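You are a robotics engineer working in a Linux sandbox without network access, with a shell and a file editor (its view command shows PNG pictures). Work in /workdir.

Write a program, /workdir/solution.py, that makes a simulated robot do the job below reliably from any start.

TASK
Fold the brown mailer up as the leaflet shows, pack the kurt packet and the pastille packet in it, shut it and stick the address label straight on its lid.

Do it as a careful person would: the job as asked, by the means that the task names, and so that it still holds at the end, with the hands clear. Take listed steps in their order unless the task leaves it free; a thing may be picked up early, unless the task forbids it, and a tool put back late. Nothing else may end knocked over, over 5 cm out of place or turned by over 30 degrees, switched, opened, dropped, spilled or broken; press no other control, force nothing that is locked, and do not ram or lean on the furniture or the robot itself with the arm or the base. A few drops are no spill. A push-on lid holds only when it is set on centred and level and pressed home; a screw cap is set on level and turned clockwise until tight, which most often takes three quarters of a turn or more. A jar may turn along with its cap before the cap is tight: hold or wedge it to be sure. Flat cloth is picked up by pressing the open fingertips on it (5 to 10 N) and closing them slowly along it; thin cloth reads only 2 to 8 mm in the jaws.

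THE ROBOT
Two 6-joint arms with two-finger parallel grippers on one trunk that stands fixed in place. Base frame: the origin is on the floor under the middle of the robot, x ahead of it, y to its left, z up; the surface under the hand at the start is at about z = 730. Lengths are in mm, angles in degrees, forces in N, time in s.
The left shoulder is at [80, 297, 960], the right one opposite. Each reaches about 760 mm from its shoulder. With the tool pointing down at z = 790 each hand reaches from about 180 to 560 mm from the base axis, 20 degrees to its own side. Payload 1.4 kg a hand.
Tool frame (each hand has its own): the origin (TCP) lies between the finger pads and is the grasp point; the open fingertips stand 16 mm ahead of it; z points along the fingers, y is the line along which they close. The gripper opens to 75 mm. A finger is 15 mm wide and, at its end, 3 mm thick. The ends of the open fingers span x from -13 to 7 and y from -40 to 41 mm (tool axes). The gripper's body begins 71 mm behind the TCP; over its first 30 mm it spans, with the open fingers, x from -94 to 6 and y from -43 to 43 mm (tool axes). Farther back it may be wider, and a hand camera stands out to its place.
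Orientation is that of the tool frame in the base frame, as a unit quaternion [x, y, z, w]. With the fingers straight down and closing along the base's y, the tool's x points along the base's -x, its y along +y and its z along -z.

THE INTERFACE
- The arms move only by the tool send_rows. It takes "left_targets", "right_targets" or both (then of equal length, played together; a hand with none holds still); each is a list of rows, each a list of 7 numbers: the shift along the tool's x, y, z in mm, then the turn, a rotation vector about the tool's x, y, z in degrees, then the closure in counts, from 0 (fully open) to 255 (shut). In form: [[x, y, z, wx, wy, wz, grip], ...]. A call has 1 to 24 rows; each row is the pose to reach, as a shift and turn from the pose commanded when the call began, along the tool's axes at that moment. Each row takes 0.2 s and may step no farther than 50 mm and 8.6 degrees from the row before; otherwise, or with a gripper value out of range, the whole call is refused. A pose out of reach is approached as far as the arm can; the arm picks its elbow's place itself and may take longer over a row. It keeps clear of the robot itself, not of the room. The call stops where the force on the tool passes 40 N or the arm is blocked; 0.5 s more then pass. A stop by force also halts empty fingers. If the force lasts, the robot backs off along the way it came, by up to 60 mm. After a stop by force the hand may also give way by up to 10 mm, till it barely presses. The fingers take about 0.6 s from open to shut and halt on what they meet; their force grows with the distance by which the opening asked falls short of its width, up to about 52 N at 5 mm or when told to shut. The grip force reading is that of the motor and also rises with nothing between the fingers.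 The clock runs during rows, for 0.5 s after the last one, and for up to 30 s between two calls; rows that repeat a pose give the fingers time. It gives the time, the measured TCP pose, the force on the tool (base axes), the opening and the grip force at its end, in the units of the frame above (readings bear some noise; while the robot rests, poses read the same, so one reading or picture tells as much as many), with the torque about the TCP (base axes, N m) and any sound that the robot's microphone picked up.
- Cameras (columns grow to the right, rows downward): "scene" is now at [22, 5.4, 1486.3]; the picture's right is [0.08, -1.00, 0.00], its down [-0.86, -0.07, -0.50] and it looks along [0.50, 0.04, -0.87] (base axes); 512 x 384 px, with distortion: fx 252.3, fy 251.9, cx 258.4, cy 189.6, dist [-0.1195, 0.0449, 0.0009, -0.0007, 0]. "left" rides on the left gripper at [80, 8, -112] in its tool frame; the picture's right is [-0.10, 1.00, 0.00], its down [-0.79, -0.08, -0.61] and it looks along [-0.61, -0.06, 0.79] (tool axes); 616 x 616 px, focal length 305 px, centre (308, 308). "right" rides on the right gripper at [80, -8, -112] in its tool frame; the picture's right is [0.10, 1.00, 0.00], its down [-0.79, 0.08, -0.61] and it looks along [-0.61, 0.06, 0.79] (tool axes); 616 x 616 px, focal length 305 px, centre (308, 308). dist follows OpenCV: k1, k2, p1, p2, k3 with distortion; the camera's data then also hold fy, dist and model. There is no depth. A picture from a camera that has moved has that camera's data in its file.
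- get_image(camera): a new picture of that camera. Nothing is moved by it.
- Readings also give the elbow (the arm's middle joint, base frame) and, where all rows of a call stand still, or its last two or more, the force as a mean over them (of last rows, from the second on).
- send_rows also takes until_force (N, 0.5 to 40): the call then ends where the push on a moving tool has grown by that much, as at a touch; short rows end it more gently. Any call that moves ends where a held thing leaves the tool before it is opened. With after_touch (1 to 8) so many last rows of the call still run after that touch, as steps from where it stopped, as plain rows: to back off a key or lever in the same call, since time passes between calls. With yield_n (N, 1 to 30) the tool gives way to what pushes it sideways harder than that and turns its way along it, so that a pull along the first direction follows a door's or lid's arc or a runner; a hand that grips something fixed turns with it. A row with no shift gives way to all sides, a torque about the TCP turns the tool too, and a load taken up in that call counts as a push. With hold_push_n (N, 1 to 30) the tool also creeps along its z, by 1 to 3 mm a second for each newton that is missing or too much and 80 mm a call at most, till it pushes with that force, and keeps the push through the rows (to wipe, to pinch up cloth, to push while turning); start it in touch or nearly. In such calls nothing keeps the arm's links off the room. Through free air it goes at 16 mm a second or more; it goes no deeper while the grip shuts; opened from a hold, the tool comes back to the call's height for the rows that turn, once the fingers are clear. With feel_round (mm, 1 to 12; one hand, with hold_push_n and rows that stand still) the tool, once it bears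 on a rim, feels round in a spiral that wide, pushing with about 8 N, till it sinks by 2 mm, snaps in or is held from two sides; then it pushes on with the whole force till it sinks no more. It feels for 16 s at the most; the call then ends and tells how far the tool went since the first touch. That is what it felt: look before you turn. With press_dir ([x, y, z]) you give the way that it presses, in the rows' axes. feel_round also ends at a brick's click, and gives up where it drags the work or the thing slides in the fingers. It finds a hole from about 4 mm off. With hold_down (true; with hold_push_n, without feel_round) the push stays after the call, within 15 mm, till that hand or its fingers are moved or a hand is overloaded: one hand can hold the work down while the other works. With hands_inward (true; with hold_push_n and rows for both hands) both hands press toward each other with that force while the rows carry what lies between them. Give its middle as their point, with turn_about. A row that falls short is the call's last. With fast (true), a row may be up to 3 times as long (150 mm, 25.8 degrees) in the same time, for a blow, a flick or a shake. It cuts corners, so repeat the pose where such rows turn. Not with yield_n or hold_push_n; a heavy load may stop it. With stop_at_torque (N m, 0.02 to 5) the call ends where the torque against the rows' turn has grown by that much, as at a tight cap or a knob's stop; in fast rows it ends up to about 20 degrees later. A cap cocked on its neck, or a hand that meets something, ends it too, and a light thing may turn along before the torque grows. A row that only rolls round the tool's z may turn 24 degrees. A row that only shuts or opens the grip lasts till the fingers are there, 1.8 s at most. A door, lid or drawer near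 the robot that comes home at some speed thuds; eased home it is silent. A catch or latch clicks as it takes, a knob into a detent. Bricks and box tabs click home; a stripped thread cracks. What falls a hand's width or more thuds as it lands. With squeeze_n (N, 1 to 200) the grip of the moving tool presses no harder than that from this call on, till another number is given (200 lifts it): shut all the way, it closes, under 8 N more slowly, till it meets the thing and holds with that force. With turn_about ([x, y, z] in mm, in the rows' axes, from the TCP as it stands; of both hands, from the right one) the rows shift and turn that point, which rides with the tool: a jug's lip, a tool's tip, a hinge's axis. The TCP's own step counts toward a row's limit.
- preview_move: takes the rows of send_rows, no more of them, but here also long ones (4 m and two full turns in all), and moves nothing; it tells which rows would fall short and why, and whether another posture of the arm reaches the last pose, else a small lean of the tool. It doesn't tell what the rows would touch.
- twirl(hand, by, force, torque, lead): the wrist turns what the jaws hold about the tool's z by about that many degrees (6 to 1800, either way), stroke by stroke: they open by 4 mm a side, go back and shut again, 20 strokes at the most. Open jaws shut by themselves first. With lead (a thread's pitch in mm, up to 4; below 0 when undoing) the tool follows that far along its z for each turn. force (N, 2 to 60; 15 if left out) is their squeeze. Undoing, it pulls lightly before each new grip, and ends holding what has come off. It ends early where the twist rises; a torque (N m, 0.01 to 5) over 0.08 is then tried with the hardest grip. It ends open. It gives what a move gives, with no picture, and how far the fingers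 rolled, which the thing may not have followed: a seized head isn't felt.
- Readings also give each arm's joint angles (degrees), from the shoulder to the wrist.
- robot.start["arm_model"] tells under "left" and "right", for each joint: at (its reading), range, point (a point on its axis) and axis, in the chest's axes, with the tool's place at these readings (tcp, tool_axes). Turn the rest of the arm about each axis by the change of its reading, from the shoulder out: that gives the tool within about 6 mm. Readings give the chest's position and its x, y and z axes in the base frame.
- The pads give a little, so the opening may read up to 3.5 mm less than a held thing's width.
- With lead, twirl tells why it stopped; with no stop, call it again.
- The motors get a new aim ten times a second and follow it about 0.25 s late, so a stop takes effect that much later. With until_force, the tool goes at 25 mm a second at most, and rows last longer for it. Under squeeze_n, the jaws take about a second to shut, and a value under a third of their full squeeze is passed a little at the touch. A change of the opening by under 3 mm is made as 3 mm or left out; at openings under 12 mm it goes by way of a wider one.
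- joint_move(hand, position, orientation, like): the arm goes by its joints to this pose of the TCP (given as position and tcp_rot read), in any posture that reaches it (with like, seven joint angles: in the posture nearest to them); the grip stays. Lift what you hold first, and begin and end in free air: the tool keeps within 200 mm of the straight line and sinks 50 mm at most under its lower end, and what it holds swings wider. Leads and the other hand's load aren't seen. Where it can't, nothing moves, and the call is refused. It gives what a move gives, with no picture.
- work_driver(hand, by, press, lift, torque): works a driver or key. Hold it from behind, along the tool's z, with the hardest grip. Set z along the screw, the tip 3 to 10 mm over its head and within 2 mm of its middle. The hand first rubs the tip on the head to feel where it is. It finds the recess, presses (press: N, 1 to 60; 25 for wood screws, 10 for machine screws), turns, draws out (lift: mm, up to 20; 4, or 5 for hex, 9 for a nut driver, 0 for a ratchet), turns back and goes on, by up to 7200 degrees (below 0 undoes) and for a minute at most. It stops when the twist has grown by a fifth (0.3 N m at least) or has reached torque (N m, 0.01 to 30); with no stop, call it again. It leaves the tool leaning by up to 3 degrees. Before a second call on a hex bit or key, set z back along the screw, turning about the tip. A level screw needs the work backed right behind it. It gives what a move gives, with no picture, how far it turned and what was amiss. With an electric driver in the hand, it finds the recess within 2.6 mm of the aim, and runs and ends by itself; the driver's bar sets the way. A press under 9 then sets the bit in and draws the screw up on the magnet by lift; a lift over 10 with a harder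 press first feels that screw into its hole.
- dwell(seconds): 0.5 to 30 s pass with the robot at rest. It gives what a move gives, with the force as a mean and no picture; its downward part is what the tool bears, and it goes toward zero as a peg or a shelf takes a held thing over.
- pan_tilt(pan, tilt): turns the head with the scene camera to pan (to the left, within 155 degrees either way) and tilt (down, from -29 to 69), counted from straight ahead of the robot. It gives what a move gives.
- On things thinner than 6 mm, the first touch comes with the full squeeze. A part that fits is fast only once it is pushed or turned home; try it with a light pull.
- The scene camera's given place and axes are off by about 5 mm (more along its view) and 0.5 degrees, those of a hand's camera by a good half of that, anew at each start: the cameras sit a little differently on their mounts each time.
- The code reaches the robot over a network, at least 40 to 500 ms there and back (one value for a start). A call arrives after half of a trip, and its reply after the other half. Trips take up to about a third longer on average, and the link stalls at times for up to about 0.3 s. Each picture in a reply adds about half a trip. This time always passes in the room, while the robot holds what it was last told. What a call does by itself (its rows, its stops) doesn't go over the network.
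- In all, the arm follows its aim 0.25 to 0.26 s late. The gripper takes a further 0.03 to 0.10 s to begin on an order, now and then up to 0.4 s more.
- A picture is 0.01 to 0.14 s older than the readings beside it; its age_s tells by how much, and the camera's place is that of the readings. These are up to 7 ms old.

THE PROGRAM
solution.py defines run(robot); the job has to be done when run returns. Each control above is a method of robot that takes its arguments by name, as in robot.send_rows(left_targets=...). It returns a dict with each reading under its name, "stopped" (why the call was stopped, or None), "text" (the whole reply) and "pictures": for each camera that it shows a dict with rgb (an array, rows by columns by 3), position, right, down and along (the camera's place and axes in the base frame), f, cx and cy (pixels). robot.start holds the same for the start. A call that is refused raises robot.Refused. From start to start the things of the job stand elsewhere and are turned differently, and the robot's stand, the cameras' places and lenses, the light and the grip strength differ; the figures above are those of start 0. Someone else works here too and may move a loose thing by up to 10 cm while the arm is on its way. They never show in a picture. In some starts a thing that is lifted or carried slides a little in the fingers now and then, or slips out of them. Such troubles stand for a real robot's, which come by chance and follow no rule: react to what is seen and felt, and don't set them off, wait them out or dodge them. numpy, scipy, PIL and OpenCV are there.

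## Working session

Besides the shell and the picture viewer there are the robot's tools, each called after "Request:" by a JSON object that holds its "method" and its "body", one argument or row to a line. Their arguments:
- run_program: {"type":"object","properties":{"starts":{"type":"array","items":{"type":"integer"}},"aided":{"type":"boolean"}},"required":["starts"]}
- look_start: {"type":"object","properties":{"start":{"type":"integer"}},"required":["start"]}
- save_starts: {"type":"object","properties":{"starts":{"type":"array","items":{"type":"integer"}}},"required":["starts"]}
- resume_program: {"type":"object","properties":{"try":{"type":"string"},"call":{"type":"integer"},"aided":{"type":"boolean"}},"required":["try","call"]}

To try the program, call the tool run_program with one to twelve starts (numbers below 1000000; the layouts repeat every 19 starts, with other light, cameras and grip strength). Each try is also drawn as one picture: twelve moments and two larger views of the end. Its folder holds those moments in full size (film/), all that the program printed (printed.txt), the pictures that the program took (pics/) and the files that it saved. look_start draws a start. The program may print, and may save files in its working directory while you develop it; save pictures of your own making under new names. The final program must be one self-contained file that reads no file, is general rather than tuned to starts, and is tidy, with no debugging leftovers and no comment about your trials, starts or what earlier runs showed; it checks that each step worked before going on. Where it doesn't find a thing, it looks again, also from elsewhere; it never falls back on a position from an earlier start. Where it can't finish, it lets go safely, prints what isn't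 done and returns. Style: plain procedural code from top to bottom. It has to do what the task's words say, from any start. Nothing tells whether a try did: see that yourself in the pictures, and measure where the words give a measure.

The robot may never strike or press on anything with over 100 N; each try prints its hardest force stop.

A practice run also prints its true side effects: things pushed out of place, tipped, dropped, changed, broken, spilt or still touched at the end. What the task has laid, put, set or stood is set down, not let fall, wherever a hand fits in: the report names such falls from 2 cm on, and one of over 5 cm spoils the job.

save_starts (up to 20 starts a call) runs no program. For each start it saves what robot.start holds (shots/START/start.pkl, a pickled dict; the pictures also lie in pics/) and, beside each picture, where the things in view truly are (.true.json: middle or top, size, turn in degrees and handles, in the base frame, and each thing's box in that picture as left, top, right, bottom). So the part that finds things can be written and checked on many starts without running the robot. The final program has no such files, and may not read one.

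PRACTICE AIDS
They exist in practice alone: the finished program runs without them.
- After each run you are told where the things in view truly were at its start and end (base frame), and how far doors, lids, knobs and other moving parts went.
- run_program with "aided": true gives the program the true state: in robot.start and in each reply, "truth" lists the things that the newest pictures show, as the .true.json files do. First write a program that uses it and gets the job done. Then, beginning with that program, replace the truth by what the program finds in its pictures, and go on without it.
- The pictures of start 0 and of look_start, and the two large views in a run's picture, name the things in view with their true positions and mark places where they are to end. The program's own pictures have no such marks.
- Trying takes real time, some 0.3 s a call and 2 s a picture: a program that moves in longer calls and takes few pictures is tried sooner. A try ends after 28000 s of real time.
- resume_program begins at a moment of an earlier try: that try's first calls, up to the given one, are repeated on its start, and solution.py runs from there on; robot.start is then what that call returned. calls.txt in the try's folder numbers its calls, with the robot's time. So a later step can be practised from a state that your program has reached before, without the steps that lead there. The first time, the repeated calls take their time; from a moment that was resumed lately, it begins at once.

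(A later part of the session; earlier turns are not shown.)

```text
truly, parts that move: brown mailer lid turns from 90 (shut) to 0 (open) degrees: -0 at the start, -0.7 to 91.3 on the way, 91.3 at the end; brown mailer back wall turns from 90 (shut) to 0 (open) degrees: -0 at the start, -0 to 91.2 on the way, 90.8 at the end; brown mailer left lid wing turns from 90 (shut) to 0 (open) degrees: 0 at the start, -0.4 to 94.6 on the way, 89 at the end; brown mailer tuck flap turns from 90 (shut) to 0 (open) degrees: -0 at the start, -1.9 to 100.3 on the way, 88.2 at the end; brown mailer right lid wing turns from 90 (shut) to 0 (open) degrees: 0 at the start, -1.4 to 95.8 on the way, 89 at the end; brown mailer left back ear turns from 90 (shut) to 0 (open) degrees: 0 at the start, 0 to 90 on the way, 89.6 at the end; brown mailer right back ear turns from 90 (shut) to 0 (open) degrees: 0 at the start, 0 to 92.6 on the way, 89.6 at the end; brown mailer left outer wall turns from 90 (shut) to 0 (open) degrees: 0 at the start, -0.1 to 90.4 on the way, 89.6 at the end
141 s, done: laying the blank ready
196 s, done: raising the front wall
226 s, done: raising the back wall
244 s, done: turning the mailer
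289 s, done: folding the right ears and side
304 s, done: sliding the mailer over
349 s, done: folding the left ears and side
405 s, done: locking the left side
456 s, done: locking the right side
520 s, done: packing
549 s, done: folding the wings
624 s, done: folding the tuck and shutting the lid
699 s, done: sticking the label on
702 s, done: the last check
The mailer is folded, packed, shut and labelled.

start 428: the program ran to its end; ended at 226 s after 127 calls; force stops 0; side effects: none; picture: runs/082_start428/film.png
truly, at the start (base frame, mm): brown mailer middle [356.0, 103.0, 731.0], turned -91.0 degrees; kurt packet middle [402.0, 444.0, 740.0], turned -34.0 degrees; brown mailer inside top [360.0, 103.0, 733.0], turned -91.0 degrees; pastille packet middle [514.0, 293.0, 739.0], turned 78.0 degrees; address label middle [439.0, -247.0, 805.0], turned -73.0 degrees; brown mailer right front ear middle [259.0, -19.0, 731.0], turned to -0.0 degrees (shut 90.0, open 0.0); brown mailer right outer wall middle [353.0, -27.0, 731.0], turned to 0.0 degrees (shut 90.0, open 0.0); brown mailer front wall middle [260.0, 105.0, 731.0], turned to 0.0 degrees (shut 90.0, open 0.0); brown mailer right wall top middle [352.0, -62.0, 731.0], turned to 0.0 degrees (shut 90.0, open 0.0); brown mailer right inner wall middle [351.0, -96.0, 731.0], turned to 0.0 degrees (shut 90.0, open 0.0); brown mailer left front ear middle [264.0, 228.0, 731.0], turned to -0.0 degrees (shut 90.0, open 0.0); brown mailer left wall top middle [359.0, 268.0, 731.0], turned to 0.0 degrees (shut 90.0, open 0.0); brown mailer left outer wall middle [359.0, 233.0, 731.0], turned to 0.0 degrees (shut 90.0, open 0.0); brown mailer left inner wall middle [360.0, 302.0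, 731.0], turned to 0.0 degrees (shut 90.0, open 0.0); brown mailer right back ear middle [447.0, -23.0, 731.0], turned to 0.0 degrees (shut 90.0, open 0.0); brown mailer back wall middle [451.0, 101.0, 731.0], turned to -0.0 degrees (shut 90.0, open 0.0)
truly, at the end (base frame, mm): brown mailer middle [375.0, 88.0, 731.0], turned -9.0 degrees; kurt packet middle [377.0, 495.0, 740.0], turned -53.0 degrees; brown mailer inside top [376.0, 92.0, 733.0], turned -9.0 degrees; pastille packet middle [511.0, 491.0, 739.0], turned 90.0 degrees; address label middle [439.0, -247.0, 805.0], turned -73.0 degrees; brown mailer tuck flap middle [420.0, 364.0, 732.0], turned to 0.0 degrees (shut 90.0, open 0.0); brown mailer front wall middle [360.0, -6.0, 731.0], turned to 0.0 degrees (shut 90.0, open 0.0); brown mailer lid middle [405.0, 275.0, 732.0], turned to -0.0 degrees (shut 90.0, open 0.0); brown mailer right front ear middle [482.0, -24.0, 732.0], turned to 0.0 degrees (shut 90.0, open 0.0); brown mailer right lid wing middle [515.0, 259.0, 732.0], turned to 0.2 degrees (shut 90.0, open 0.0); brown mailer left front ear middle [238.0, 15.0, 732.0], turned to 0.0 degrees (shut 90.0, open 0.0); brown mailer left lid wing middle [296.0, 294.0, 732.0], turned to 0.2 degrees (shut 90.0, open 0.0); brown mailer right outer wall middle [503.0, 68.0, 732.0], turned to 0.0 degrees (shut 90.0, open 0.0); label feeder middle [470.0, -237.0, 767.0], turned -73.0 degrees; brown mailer left outer wall middle [247.0, 109.0, 732.0], turned to 0.0 degrees (shut 90.0, open 0.0); brown mailer back wall middle [390.0, 183.0, 732.0], turned to 0.0 degrees (shut 90.0, open 0.0)
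truly, parts that move: brown mailer right front ear turns from 90 (shut) to 0 (open) degrees: -0 at the start, -0 to -0 on the way, 0 at the end; brown mailer right outer wall turns from 90 (shut) to 0 (open) degrees: 0 at the start, 0 to 0.1 on the way, 0 at the end; brown mailer front wall turns from 90 (shut) to 0 (open) degrees: 0 at the start, 0 to 0.2 on the way, 0 at the end; brown mailer right wall top turns from 90 (shut) to 0 (open) degrees: 0 at the start, -0.1 to 0.1 on the way, -0.1 at the end; brown mailer right inner wall turns from 90 (shut) to 0 (open) degrees: 0 at the start, 0 to 0.1 on the way, 0.1 at the end; brown mailer left front ear turns from 90 (shut) to 0 (open) degrees: -0 at the start, -0 to -0 on the way, 0 at the end; brown mailer left wall top turns from 90 (shut) to 0 (open) degrees: 0 at the start, 0 to 0 on the way, 0 at the end; brown mailer left outer wall turns from 90 (shut) to 0 (open) degrees: 0 at the start, 0 to 0.1 on the way, 0 at the end
Gave up: the blank would not slide into place. Not done: laying the blank ready, raising the front wall, raising the back wall, turning the mailer, folding the right ears and side, sliding the mailer over, folding the left ears and side, locking the left side, locking the right side, packing, folding the wings, folding the tuck and shutting the lid, sticking the label on, the last check.

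start 429: the program ran to its end; ended at 758 s after 368 calls; force stops 1, the hardest at 45 N; side effects: none; picture: runs/082_start429/film.png
truly, at the start (base frame, mm): brown mailer middle [418.0, -147.0, 731.0], turned -11.0 degrees; kurt packet middle [328.0, 293.0, 740.0], turned -153.0 degrees; brown mailer inside top [419.0, -143.0, 733.0], turned -11.0 degrees; pastille packet middle [469.0, 277.0, 739.0], turned 4.0 degrees; address label middle [314.0, -393.0, 805.0], turned -55.0 degrees; label feeder middle [341.0, -375.0, 767.0], turned -55.0 degrees; brown mailer front wall middle [401.0, -240.0, 731.0], turned to 0.0 degrees (shut 90.0, open 0.0); brown mailer left front ear middle [279.0, -216.0, 731.0], turned to -0.0 degrees (shut 90.0, open 0.0); brown mailer left outer wall middle [291.0, -122.0, 731.0], turned to 0.0 degrees (shut 90.0, open 0.0); brown mailer left wall top middle [256.0, -116.0, 731.0], turned to 0.0 degrees (shut 90.0, open 0.0); brown mailer right front ear middle [522.0, -262.0, 731.0], turned to -0.0 degrees (shut 90.0, open 0.0); brown mailer left inner wall middle [223.0, -110.0, 731.0], turned to 0.0 degrees (shut 90.0, open 0.0); brown mailer left lid wing middle [345.0, 61.0, 731.0], turned to 0.0 degrees (shut 90.0, open 0.0); brown mailer right outer wall middle [546.0, -171.0, 731.0], turned to 0.0 degrees (shut 90.0, open 0.0); brown mailer back wall middle [436.0, -53.0, 731.0], turned to -0.0 degrees (shut 90.0, open 0.0); brown mailer left back ear middle [314.0, -31.0, 731.0], turned to 0.0 degrees (shut 90.0, open 0.0)
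truly, at the end (base frame, mm): address label middle [466.0, 49.0, 794.0], turned -91.0 degrees; label feeder middle [341.0, -375.0, 767.0], turned -55.0 degrees
truly, parts that move: brown mailer front wall turns from 90 (shut) to 0 (open) degrees: 0 at the start, 0 to 93.8 on the way, 89.3 at the end; brown mailer left front ear turns from 90 (shut) to 0 (open) degrees: -0 at the start, -1.1 to 89.6 on the way, 89.6 at the end; brown mailer left outer wall turns from 90 (shut) to 0 (open) degrees: 0 at the start, -0.8 to 90 on the way, 89.6 at the end; brown mailer left wall top turns from 90 (shut) to 0 (open) degrees: 0 at the start, -0.1 to 95 on the way, 91.8 at the end; brown mailer right front ear turns from 90 (shut) to 0 (open) degrees: -0 at the start, -1.1 to 90 on the way, 89.6 at the end; brown mailer left inner wall turns from 90 (shut) to 0 (open) degrees: 0 at the start, 0 to 108.1 on the way, 87.5 at the end; brown mailer left lid wing turns from 90 (shut) to 0 (open) degrees: 0 at the start, -2.3 to 93.4 on the way, 89 at the end; brown mailer right outer wall turns from 90 (shut) to 0 (open) degrees: 0 at the start, -0.2 to 90.4 on the way, 89.6 at the end
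146 s, done: laying the blank ready
206 s, done: raising the front wall
239 s, done: raising the back wall
260 s, done: turning the mailer
309 s, done: folding the right ears and side
326 s, done: sliding the mailer over
375 s, done: folding the left ears and side
444 s, done: locking the left side
497 s, done: locking the right side
556 s, done: packing
588 s, done: folding the wings
670 s, done: folding the tuck and shutting the lid
754 s, done: sticking the label on
757 s, done: the last check
The mailer is folded, packed, shut and labelled.

start 430: the program ran to its end; ended at 768 s after 388 calls; force stops 0; side effects: none; picture: runs/082_start430/film.png
truly, at the start (base frame, mm): brown mailer middle [427.0, 150.0, 731.0], turned -168.0 degrees; kurt packet middle [365.0, 518.0, 740.0], turned 108.0 degrees; brown mailer inside top [428.0, 146.0, 733.0], turned -168.0 degrees; pastille packet middle [348.0, 385.0, 739.0], turned -83.0 degrees; address label middle [418.0, -325.0, 805.0], turned -64.0 degrees; brown mailer right back ear middle [326.0, 31.0, 731.0], turned to 0.0 degrees (shut 90.0, open 0.0); brown mailer right inner wall middle [233.0, 107.0, 731.0], turned to 0.0 degrees (shut 90.0, open 0.0); brown mailer right wall top middle [266.0, 115.0, 731.0], turned to 0.0 degrees (shut 90.0, open 0.0); brown mailer right outer wall middle [300.0, 122.0, 731.0], turned to 0.0 degrees (shut 90.0, open 0.0); brown mailer right lid wing middle [360.0, -60.0, 731.0], turned to 0.0 degrees (shut 90.0, open 0.0); brown mailer front wall middle [407.0, 243.0, 731.0], turned to 0.0 degrees (shut 90.0, open 0.0); brown mailer right front ear middle [286.0, 216.0, 731.0], turned to -0.0 degrees (shut 90.0, open 0.0); brown mailer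 back wall middle [448.0, 56.0, 731.0], turned to -0.0 degrees (shut 90.0, open 0.0); brown mailer lid middle [467.0, -36.0, 731.0], turned to -0.0 degrees (shut 90.0, open 0.0); brown mailer left front ear middle [528.0, 268.0, 731.0], turned to -0.0 degrees (shut 90.0, open 0.0); brown mailer tuck flap middle [487.0, -124.0, 731.0], turned to -0.0 degrees (shut 90.0, open 0.0)
truly, at the end (base frame, mm): address label middle [460.0, 32.0, 794.0], turned -91.0 degrees; label feeder middle [448.0, -311.0, 767.0], turned -64.0 degrees
truly, parts that move: brown mailer right back ear turns from 90 (shut) to 0 (open) degrees: 0 at the start, 0 to 92.2 on the way, 89.6 at the end; brown mailer right inner wall turns from 90 (shut) to 0 (open) degrees: 0 at the start, 0 to 104.4 on the way, 86.9 at the end; brown mailer right wall top turns from 90 (shut) to 0 (open) degrees: 0 at the start, -0.1 to 93.4 on the way, 92.4 at the end; brown mailer right outer wall turns from 90 (shut) to 0 (open) degrees: 0 at the start, -0.1 to 90.4 on the way, 89.6 at the end; brown mailer right lid wing turns from 90 (shut) to 0 (open) degrees: 0 at the start, -0.4 to 97.5 on the way, 89 at the end; brown mailer front wall turns from 90 (shut) to 0 (open) degrees: 0 at the start, 0 to 93.2 on the way, 89.3 at the end; brown mailer right front ear turns from 90 (shut) to 0 (open) degrees: -0 at the start, -1.2 to 90 on the way, 89.6 at the end; brown mailer back wall turns from 90 (shut) to 0 (open) degrees: -0 at the start, -0 to 91.2 on the way, 91 at the end
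155 s, done: laying the blank ready
212 s, done: raising the front wall
245 s, done: raising the back wall
265 s, done: turning the mailer
329 s, done: folding the right ears and side
345 s, done: sliding the mailer over
393 s, done: folding the left ears and side
455 s, done: locking the left side
515 s, done: locking the right side
571 s, done: packing
603 s, done: folding the wings
683 s, done: folding the tuck and shutting the lid
764 s, done: sticking the label on
768 s, done: the last check
The mailer is folded, packed, shut and labelled.

start 431: the program ran to its end; ended at 669 s after 359 calls; force stops 0; side effects: none; picture: runs/082_start431/film.png
truly, at the start (base frame, mm): brown mailer middle [391.0, -179.0, 731.0], turned 32.0 degrees; kurt packet middle [415.0, 165.0, 740.0], turned 116.0 degrees; brown mailer inside top [389.0, -176.0, 733.0], turned 32.0 degrees; pastille packet middle [408.0, 401.0, 739.0], turned 174.0 degrees; address label middle [277.0, -508.0, 805.0], turned -86.0 degrees; brown mailer tuck flap middle [241.0, 57.0, 731.0], turned to -0.0 degrees (shut 90.0, open 0.0); brown mailer lid middle [289.0, -19.0, 731.0], turned to -0.0 degrees (shut 90.0, open 0.0); brown mailer right lid wing middle [382.0, 41.0, 731.0], turned to 0.0 degrees (shut 90.0, open 0.0); brown mailer left front ear middle [337.0, -325.0, 731.0], turned to -0.0 degrees (shut 90.0, open 0.0); brown mailer left outer wall middle [281.0, -249.0, 731.0], turned to 0.0 degrees (shut 90.0, open 0.0); brown mailer left wall top middle [252.0, -267.0, 731.0], turned to 0.0 degrees (shut 90.0, open 0.0); brown mailer left lid wing middle [195.0, -77.0, 731.0], turned to 0.0 degrees (shut 90.0, open 0.0); brown mailer back wall middle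 [339.0, -98.0, 731.0], turned to -0.0 degrees (shut 90.0, open 0.0); brown mailer front wall middle [442.0, -259.0, 731.0], turned to 0.0 degrees (shut 90.0, open 0.0); brown mailer left inner wall middle [223.0, -286.0, 731.0], turned to 0.0 degrees (shut 90.0, open 0.0); brown mailer left back ear middle [236.0, -166.0, 731.0], turned to 0.0 degrees (shut 90.0, open 0.0)
truly, at the end (base frame, mm): address label middle [464.0, 36.0, 794.0], turned -92.0 degrees; label feeder middle [309.0, -506.0, 767.0], turned -86.0 degrees
truly, parts that move: brown mailer tuck flap turns from 90 (shut) to 0 (open) degrees: -0 at the start, -2.1 to 99.7 on the way, 88.4 at the end; brown mailer lid turns from 90 (shut) to 0 (open) degrees: -0 at the start, -0.7 to 91.2 on the way, 91.2 at the end; brown mailer right lid wing turns from 90 (shut) to 0 (open) degrees: 0 at the start, 0 to 94.5 on the way, 89 at the end; brown mailer left front ear turns from 90 (shut) to 0 (open) degrees: -0 at the start, -1.3 to 90 on the way, 89.6 at the end; brown mailer left outer wall turns from 90 (shut) to 0 (open) degrees: 0 at the start, -0.1 to 90.4 on the way, 89.6 at the end; brown mailer left wall top turns from 90 (shut) to 0 (open) degrees: 0 at the start, 0 to 94.4 on the way, 92.4 at the end; brown mailer left lid wing turns from 90 (shut) to 0 (open) degrees: 0 at the start, -2.2 to 93.1 on the way, 89 at the end; brown mailer back wall turns from 90 (shut) to 0 (open) degrees: -0 at the start, -0 to 91.2 on the way, 91 at the end
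119 s, done: laying the blank ready
169 s, done: raising the front wall
199 s, done: raising the back wall
218 s, done: turning the mailer
263 s, done: folding the right ears and side
278 s, done: sliding the mailer over
323 s, done: folding the left ears and side
381 s, done: locking the left side
433 s, done: locking the right side
485 s, done: packing
514 s, done: folding the wings
589 s, done: folding the tuck and shutting the lid
666 s, done: sticking the label on
669 s, done: the last check
The mailer is folded, packed, shut and labelled.

start 440: the program ran to its end; ended at 642 s after 359 calls; force stops 0; side effects: none; picture: runs/082_start440/film.png
truly, at the start (base frame, mm): brown mailer middle [503.0, -78.0, 731.0], turned 48.0 degrees; kurt packet middle [394.0, 370.0, 740.0], turned 1.0 degrees; brown mailer inside top [500.0, -76.0, 733.0], turned 48.0 degrees; pastille packet middle [515.0, 479.0, 739.0], turned -69.0 degrees; address label middle [405.0, -359.0, 805.0], turned -104.0 degrees; brown mailer tuck flap middle [297.0, 110.0, 731.0], turned to -0.0 degrees (shut 90.0, open 0.0); brown mailer left back ear middle [350.0, -106.0, 731.0], turned to 0.0 degrees (shut 90.0, open 0.0); brown mailer right lid wing middle [437.0, 132.0, 731.0], turned to 0.0 degrees (shut 90.0, open 0.0); brown mailer left lid wing middle [288.0, -31.0, 731.0], turned to 0.0 degrees (shut 90.0, open 0.0); brown mailer lid middle [364.0, 50.0, 731.0], turned to -0.0 degrees (shut 90.0, open 0.0); brown mailer left wall top middle [392.0, -200.0, 731.0], turned to 0.0 degrees (shut 90.0, open 0.0); brown mailer left outer wall middle [415.0, -174.0, 731.0], turned to 0.0 degrees (shut 90.0, open 0.0); brown mailer left inner wall middle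 [369.0, -225.0, 731.0], turned to 0.0 degrees (shut 90.0, open 0.0); brown mailer back wall middle [433.0, -14.0, 731.0], turned to -0.0 degrees (shut 90.0, open 0.0); brown mailer right back ear middle [517.0, 76.0, 731.0], turned to 0.0 degrees (shut 90.0, open 0.0); brown mailer left front ear middle [489.0, -233.0, 731.0], turned to -0.0 degrees (shut 90.0, open 0.0)
truly, at the end (base frame, mm): address label middle [466.0, 46.0, 794.0], turned -90.0 degrees; label feeder middle [437.0, -367.0, 767.0], turned -104.0 degrees
truly, parts that move: brown mailer tuck flap turns from 90 (shut) to 0 (open) degrees: -0 at the start, -3.3 to 101.1 on the way, 88.4 at the end; brown mailer left back ear turns from 90 (shut) to 0 (open) degrees: 0 at the start, 0 to 90 on the way, 89.6 at the end; brown mailer right lid wing turns from 90 (shut) to 0 (open) degrees: 0 at the start, 0 to 97.3 on the way, 89 at the end; brown mailer left lid wing turns from 90 (shut) to 0 (open) degrees: 0 at the start, -1 to 92.4 on the way, 89 at the end; brown mailer lid turns from 90 (shut) to 0 (open) degrees: -0 at the start, -1.4 to 91.2 on the way, 91.2 at the end; brown mailer left wall top turns from 90 (shut) to 0 (open) degrees: 0 at the start, -0.1 to 94.8 on the way, 93 at the end; brown mailer left outer wall turns from 90 (shut) to 0 (open) degrees: 0 at the start, -0.3 to 90.4 on the way, 89.6 at the end; brown mailer left inner wall turns from 90 (shut) to 0 (open) degrees: 0 at the start, -0.1 to 104.5 on the way, 86.3 at the end
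104 s, done: laying the blank ready
157 s, done: raising the front wall
186 s, done: raising the back wall
204 s, done: turning the mailer
248 s, done: folding the right ears and side
262 s, done: sliding the mailer over
306 s, done: folding the left ears and side
363 s, done: locking the left side
412 s, done: locking the right side
463 s, done: packing
491 s, done: folding the wings
564 s, done: folding the tuck and shutting the lid
639 s, done: sticking the label on
642 s, done: the last check
The mailer is folded, packed, shut and labelled.

start 441: the program ran to its end; ended at 766 s after 363 calls; force stops 1, the hardest at 40 N; side effects: none; picture: runs/082_start441/film.png
truly, at the start (base frame, mm): brown mailer middle [339.0, 92.0, 731.0], turned -81.0 degrees; kurt packet middle [417.0, 338.0, 740.0], turned -174.0 degrees; brown mailer inside top [343.0, 93.0, 733.0], turned -81.0 degrees; pastille packet middle [569.0, 345.0, 739.0], turned -27.0 degrees; address label middle [384.0, -403.0, 805.0], turned -77.0 degrees; brown mailer right front ear middle [265.0, -44.0, 731.0], turned to -0.0 degrees (shut 90.0, open 0.0); brown mailer right outer wall middle [359.0, -36.0, 731.0], turned to 0.0 degrees (shut 90.0, open 0.0); brown mailer right wall top middle [365.0, -70.0, 731.0], turned to 0.0 degrees (shut 90.0, open 0.0); brown mailer front wall middle [245.0, 78.0, 731.0], turned to 0.0 degrees (shut 90.0, open 0.0); brown mailer right inner wall middle [370.0, -104.0, 731.0], turned to 0.0 degrees (shut 90.0, open 0.0); brown mailer right back ear middle [451.0, -15.0, 731.0], turned to 0.0 degrees (shut 90.0, open 0.0); brown mailer back wall middle [433.0, 107.0, 731.0], turned to -0.0 degrees (shut 90.0, open 0.0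); brown mailer left front ear middle [227.0, 200.0, 731.0], turned to -0.0 degrees (shut 90.0, open 0.0); brown mailer left inner wall middle [308.0, 289.0, 731.0], turned to 0.0 degrees (shut 90.0, open 0.0); brown mailer left outer wall middle [319.0, 221.0, 731.0], turned to 0.0 degrees (shut 90.0, open 0.0); brown mailer left wall top middle [313.0, 255.0, 731.0], turned to 0.0 degrees (shut 90.0, open 0.0)
truly, at the end (base frame, mm): address label middle [461.0, 44.0, 794.0], turned -91.0 degrees; label feeder middle [416.0, -395.0, 767.0], turned -77.0 degrees
truly, parts that move: brown mailer right front ear turns from 90 (shut) to 0 (open) degrees: -0 at the start, -1.1 to 90 on the way, 89.6 at the end; brown mailer right outer wall turns from 90 (shut) to 0 (open) degrees: 0 at the start, -0.2 to 90.4 on the way, 89.6 at the end; brown mailer right wall top turns from 90 (shut) to 0 (open) degrees: 0 at the start, 0 to 94.7 on the way, 93.4 at the end; brown mailer front wall turns from 90 (shut) to 0 (open) degrees: 0 at the start, 0 to 92.7 on the way, 89.3 at the end; brown mailer right inner wall turns from 90 (shut) to 0 (open) degrees: 0 at the start, 0 to 107 on the way, 86 at the end; brown mailer right back ear turns from 90 (shut) to 0 (open) degrees: 0 at the start, 0 to 92.9 on the way, 89.6 at the end; brown mailer back wall turns from 90 (shut) to 0 (open) degrees: -0 at the start, -0 to 91.2 on the way, 90.7 at the end; brown mailer left front ear turns from 90 (shut) to 0 (open) degrees: -0 at the start, -1.1 to 90 on the way, 89.6 at the end
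130 s, done: laying the blank ready
190 s, done: raising the front wall
225 s, done: raising the back wall
246 s, done: turning the mailer
297 s, done: folding the right ears and side
314 s, done: sliding the mailer over
366 s, done: folding the left ears and side
431 s, done: locking the left side
492 s, done: locking the right side
557 s, done: packing
590 s, done: folding the wings
676 s, done: folding the tuck and shutting the lid
762 s, done: sticking the label on
765 s, done: the last check
The mailer is folded, packed, shut and labelled.

start 442: the program ran to its end; ended at 755 s after 378 calls; force stops 0; side effects: none; picture: runs/082_start442/film.png
truly, at the start (base frame, mm): brown mailer middle [429.0, 91.0, 731.0], turned -55.0 degrees; kurt packet middle [376.0, 366.0, 740.0], turned 24.0 degrees; brown mailer inside top [432.0, 94.0, 733.0], turned -55.0 degrees; pastille packet middle [571.0, 498.0, 739.0], turned 169.0 degrees; address label middle [495.0, -280.0, 805.0], turned -128.0 degrees; brown mailer left inner wall middle [314.0, 254.0, 731.0], turned to 0.0 degrees (shut 90.0, open 0.0); brown mailer left wall top middle [334.0, 226.0, 731.0], turned to 0.0 degrees (shut 90.0, open 0.0); brown mailer left outer wall middle [354.0, 198.0, 731.0], turned to 0.0 degrees (shut 90.0, open 0.0); brown mailer front wall middle [351.0, 36.0, 731.0], turned to 0.0 degrees (shut 90.0, open 0.0); brown mailer left front ear middle [280.0, 138.0, 731.0], turned to -0.0 degrees (shut 90.0, open 0.0); brown mailer left back ear middle [435.0, 247.0, 731.0], turned to 0.0 degrees (shut 90.0, open 0.0); brown mailer right front ear middle [423.0, -64.0, 731.0], turned to -0.0 degrees (shut 90.0, open 0.0); brown mailer left lid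 wing middle [521.0, 291.0, 731.0], turned to 0.0 degrees (shut 90.0, open 0.0); brown mailer back wall middle [507.0, 146.0, 731.0], turned to -0.0 degrees (shut 90.0, open 0.0); brown mailer right outer wall middle [503.0, -15.0, 731.0], turned to 0.0 degrees (shut 90.0, open 0.0); brown mailer right wall top middle [524.0, -44.0, 731.0], turned to 0.0 degrees (shut 90.0, open 0.0)
truly, at the end (base frame, mm): address label middle [463.0, 35.0, 794.0], turned -91.0 degrees
truly, parts that move: brown mailer left inner wall turns from 90 (shut) to 0 (open) degrees: 0 at the start, 0 to 105.1 on the way, 86.3 at the end; brown mailer left wall top turns from 90 (shut) to 0 (open) degrees: 0 at the start, 0 to 94.7 on the way, 93.1 at the end; brown mailer left outer wall turns from 90 (shut) to 0 (open) degrees: 0 at the start, -0.4 to 90.1 on the way, 89.6 at the end; brown mailer front wall turns from 90 (shut) to 0 (open) degrees: 0 at the start, 0 to 94.2 on the way, 89.3 at the end; brown mailer left front ear turns from 90 (shut) to 0 (open) degrees: -0 at the start, -1.4 to 89.7 on the way, 89.6 at the end; brown mailer left back ear turns from 90 (shut) to 0 (open) degrees: 0 at the start, 0 to 89.9 on the way, 89.6 at the end; brown mailer right front ear turns from 90 (shut) to 0 (open) degrees: -0 at the start, -1.4 to 90 on the way, 89.6 at the end; brown mailer left lid wing turns from 90 (shut) to 0 (open) degrees: 0 at the start, -1.4 to 92.4 on the way, 89 at the end
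122 s, done: laying the blank ready
200 s, done: raising the front wall
232 s, done: raising the back wall
253 s, done: turning the mailer
316 s, done: folding the right ears and side
333 s, done: sliding the mailer over
381 s, done: folding the left ears and side
442 s, done: locking the left side
499 s, done: locking the right side
559 s, done: packing
590 s, done: folding the wings
671 s, done: folding the tuck and shutting the lid
751 s, done: sticking the label on
755 s, done: the last check
The mailer is folded, packed, shut and labelled.

start 446: the program ran to its end; ended at 798 s after 412 calls; force stops 3, the hardest at 43 N; side effects: none; picture: runs/082_start446/film.png
truly, at the start (base frame, mm): brown mailer middle [459.0, -32.0, 731.0], turned 139.0 degrees; kurt packet middle [446.0, 298.0, 740.0], turned -68.0 degrees; brown mailer inside top [456.0, -35.0, 733.0], turned 139.0 degrees; pastille packet middle [685.0, 240.0, 739.0], turned 7.0 degrees; address label middle [534.0, -424.0, 805.0], turned -60.0 degrees; brown mailer right inner wall middle [309.0, 99.0, 731.0], turned to 0.0 degrees (shut 90.0, open 0.0); brown mailer right wall top middle [335.0, 76.0, 731.0], turned to 0.0 degrees (shut 90.0, open 0.0); brown mailer right outer wall middle [361.0, 53.0, 731.0], turned to 0.0 degrees (shut 90.0, open 0.0); brown mailer right front ear middle [428.0, 120.0, 731.0], turned to -0.0 degrees (shut 90.0, open 0.0); brown mailer right back ear middle [304.0, -22.0, 731.0], turned to 0.0 degrees (shut 90.0, open 0.0); brown mailer tuck flap middle [275.0, -243.0, 731.0], turned to -0.0 degrees (shut 90.0, open 0.0); brown mailer left lid wing middle [417.0, -249.0, 731.0], turned to 0.0 degrees (shut 90.0, open 0.0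); brown mailer front wall middle [521.0, 40.0, 731.0], turned to 0.0 degrees (shut 90.0, open 0.0); brown mailer right lid wing middle [250.0, -103.0, 731.0], turned to 0.0 degrees (shut 90.0, open 0.0); label feeder middle [563.0, -408.0, 767.0], turned -60.0 degrees; brown mailer back wall middle [396.0, -104.0, 731.0], turned to -0.0 degrees (shut 90.0, open 0.0)
truly, at the end (base frame, mm): address label middle [464.0, 40.0, 794.0], turned -92.0 degrees
truly, parts that move: brown mailer right inner wall turns from 90 (shut) to 0 (open) degrees: 0 at the start, 0 to 111.7 on the way, 86.2 at the end; brown mailer right wall top turns from 90 (shut) to 0 (open) degrees: 0 at the start, 0 to 94.3 on the way, 93.1 at the end; brown mailer right outer wall turns from 90 (shut) to 0 (open) degrees: 0 at the start, -0.2 to 90.4 on the way, 89.6 at the end; brown mailer right front ear turns from 90 (shut) to 0 (open) degrees: -0 at the start, -1.1 to 90 on the way, 89.6 at the end; brown mailer right back ear turns from 90 (shut) to 0 (open) degrees: 0 at the start, 0 to 92.9 on the way, 89.6 at the end; brown mailer tuck flap turns from 90 (shut) to 0 (open) degrees: -0 at the start, -2.9 to 99.8 on the way, 88.2 at the end; brown mailer left lid wing turns from 90 (shut) to 0 (open) degrees: 0 at the start, 0 to 96.4 on the way, 89 at the end; brown mailer front wall turns from 90 (shut) to 0 (open) degrees: 0 at the start, 0 to 92.1 on the way, 89.3 at the end
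141 s, done: laying the blank ready
198 s, done: raising the front wall
230 s, done: raising the back wall
250 s, done: turning the mailer
298 s, done: folding the right ears and side
313 s, done: sliding the mailer over
361 s, done: folding the left ears and side
426 s, done: locking the left side
507 s, done: locking the right side
575 s, done: packing
606 s, done: folding the wings
715 s, done: folding the tuck and shutting the lid
794 s, done: sticking the label on
797 s, done: the last check
The mailer is folded, packed, shut and labelled.
```

```bash
cd /workdir && cat runs/082_start428/calls.txt | sed -n 24,200p | awk '{printf "%s:%s:%s ",$1,$2,substr($4,1,1)}'; echo; python3 -c "
from PIL import Image
import glob
F=sorted(glob.glob('runs/082_start428/pics/*_scene.png'))[2:]
print([f[-13:-10] for f in F])
W=Image.new('RGB',(1600,4*260))
for k,f in enumerate(F[:16]):
    W.paste(Image.open(f).convert('RGB').crop((40,60,440,320)),(400*(k%4),260*(k//4)))
W.save('/tmp/a.png')"
```

```text
24:24.6:s 25:24.7:g 26:44.6:s 27:44.7:g 28:49.3:s 29:52.8:s 30:56.1:s 31:56.2:g 32:60.8:s 33:60.9:g 34:65.6:s 35:70.4:s 36:73.3:s 37:73.4:g 38:78.7:s 39:84.1:s 40:85.3:s 41:86.3:s 42:86.5:g 43:86.6:g 44:86.8:g 45:90.0:s 46:93.3:s 47:93.4:g 48:97.5:s 49:103.0:s 50:104.2:s 51:105.2:s 52:105.3:g 53:105.5:g 54:105.7:g 55:108.5:s 56:111.8:s 57:111.9:g 58:115.7:s 59:121.1:s 60:122.2:s 61:123.2:s 62:123.3:g 63:123.5:g 64:123.7:g 65:126.5:s 66:129.5:s 67:129.6:g 68:133.6:s 69:139.1:s 70:140.1:s 71:141.1:s 72:141.2:g 73:141.4:g 74:141.6:g 75:144.4:s 76:147.4:s 77:147.6:g 78:151.5:s 79:157.0:s 80:157.8:s 81:158.8:s 82:158.9:g 83:159.1:g 84:159.3:g 85:161.8:s 86:167.2:s 87:168.2:s 88:168.3:g 89:168.5:g 90:168.7:g 91:171.2:s 92:176.6:s 93:177.6:s 94:177.7:g 95:177.9:g 96:178.1:g 97:180.6:s 98:185.8:s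 99:186.8:s 100:186.9:g 101:187.1:g 102:187.3:g 103:189.8:s 104:194.9:s 105:195.9:s 106:196.0:g 107:196.2:g 108:196.4:g 109:198.9:s 110:203.9:s 111:204.9:s 112:205.1:g 113:205.2:g 114:205.4:g 115:207.7:s 116:212.7:s 117:213.7:s 118:213.8:g 119:214.0:g 120:214.2:g 121:216.7:s 122:221.6:s 123:222.6:s 124:222.7:g 125:222.9:g 126:223.1:g 127:225.9:s 
['028', '051', '057', '063', '069', '075', '080', '086', '091', '097', '104', '111', '117', '123', '129', '135', '141']
```

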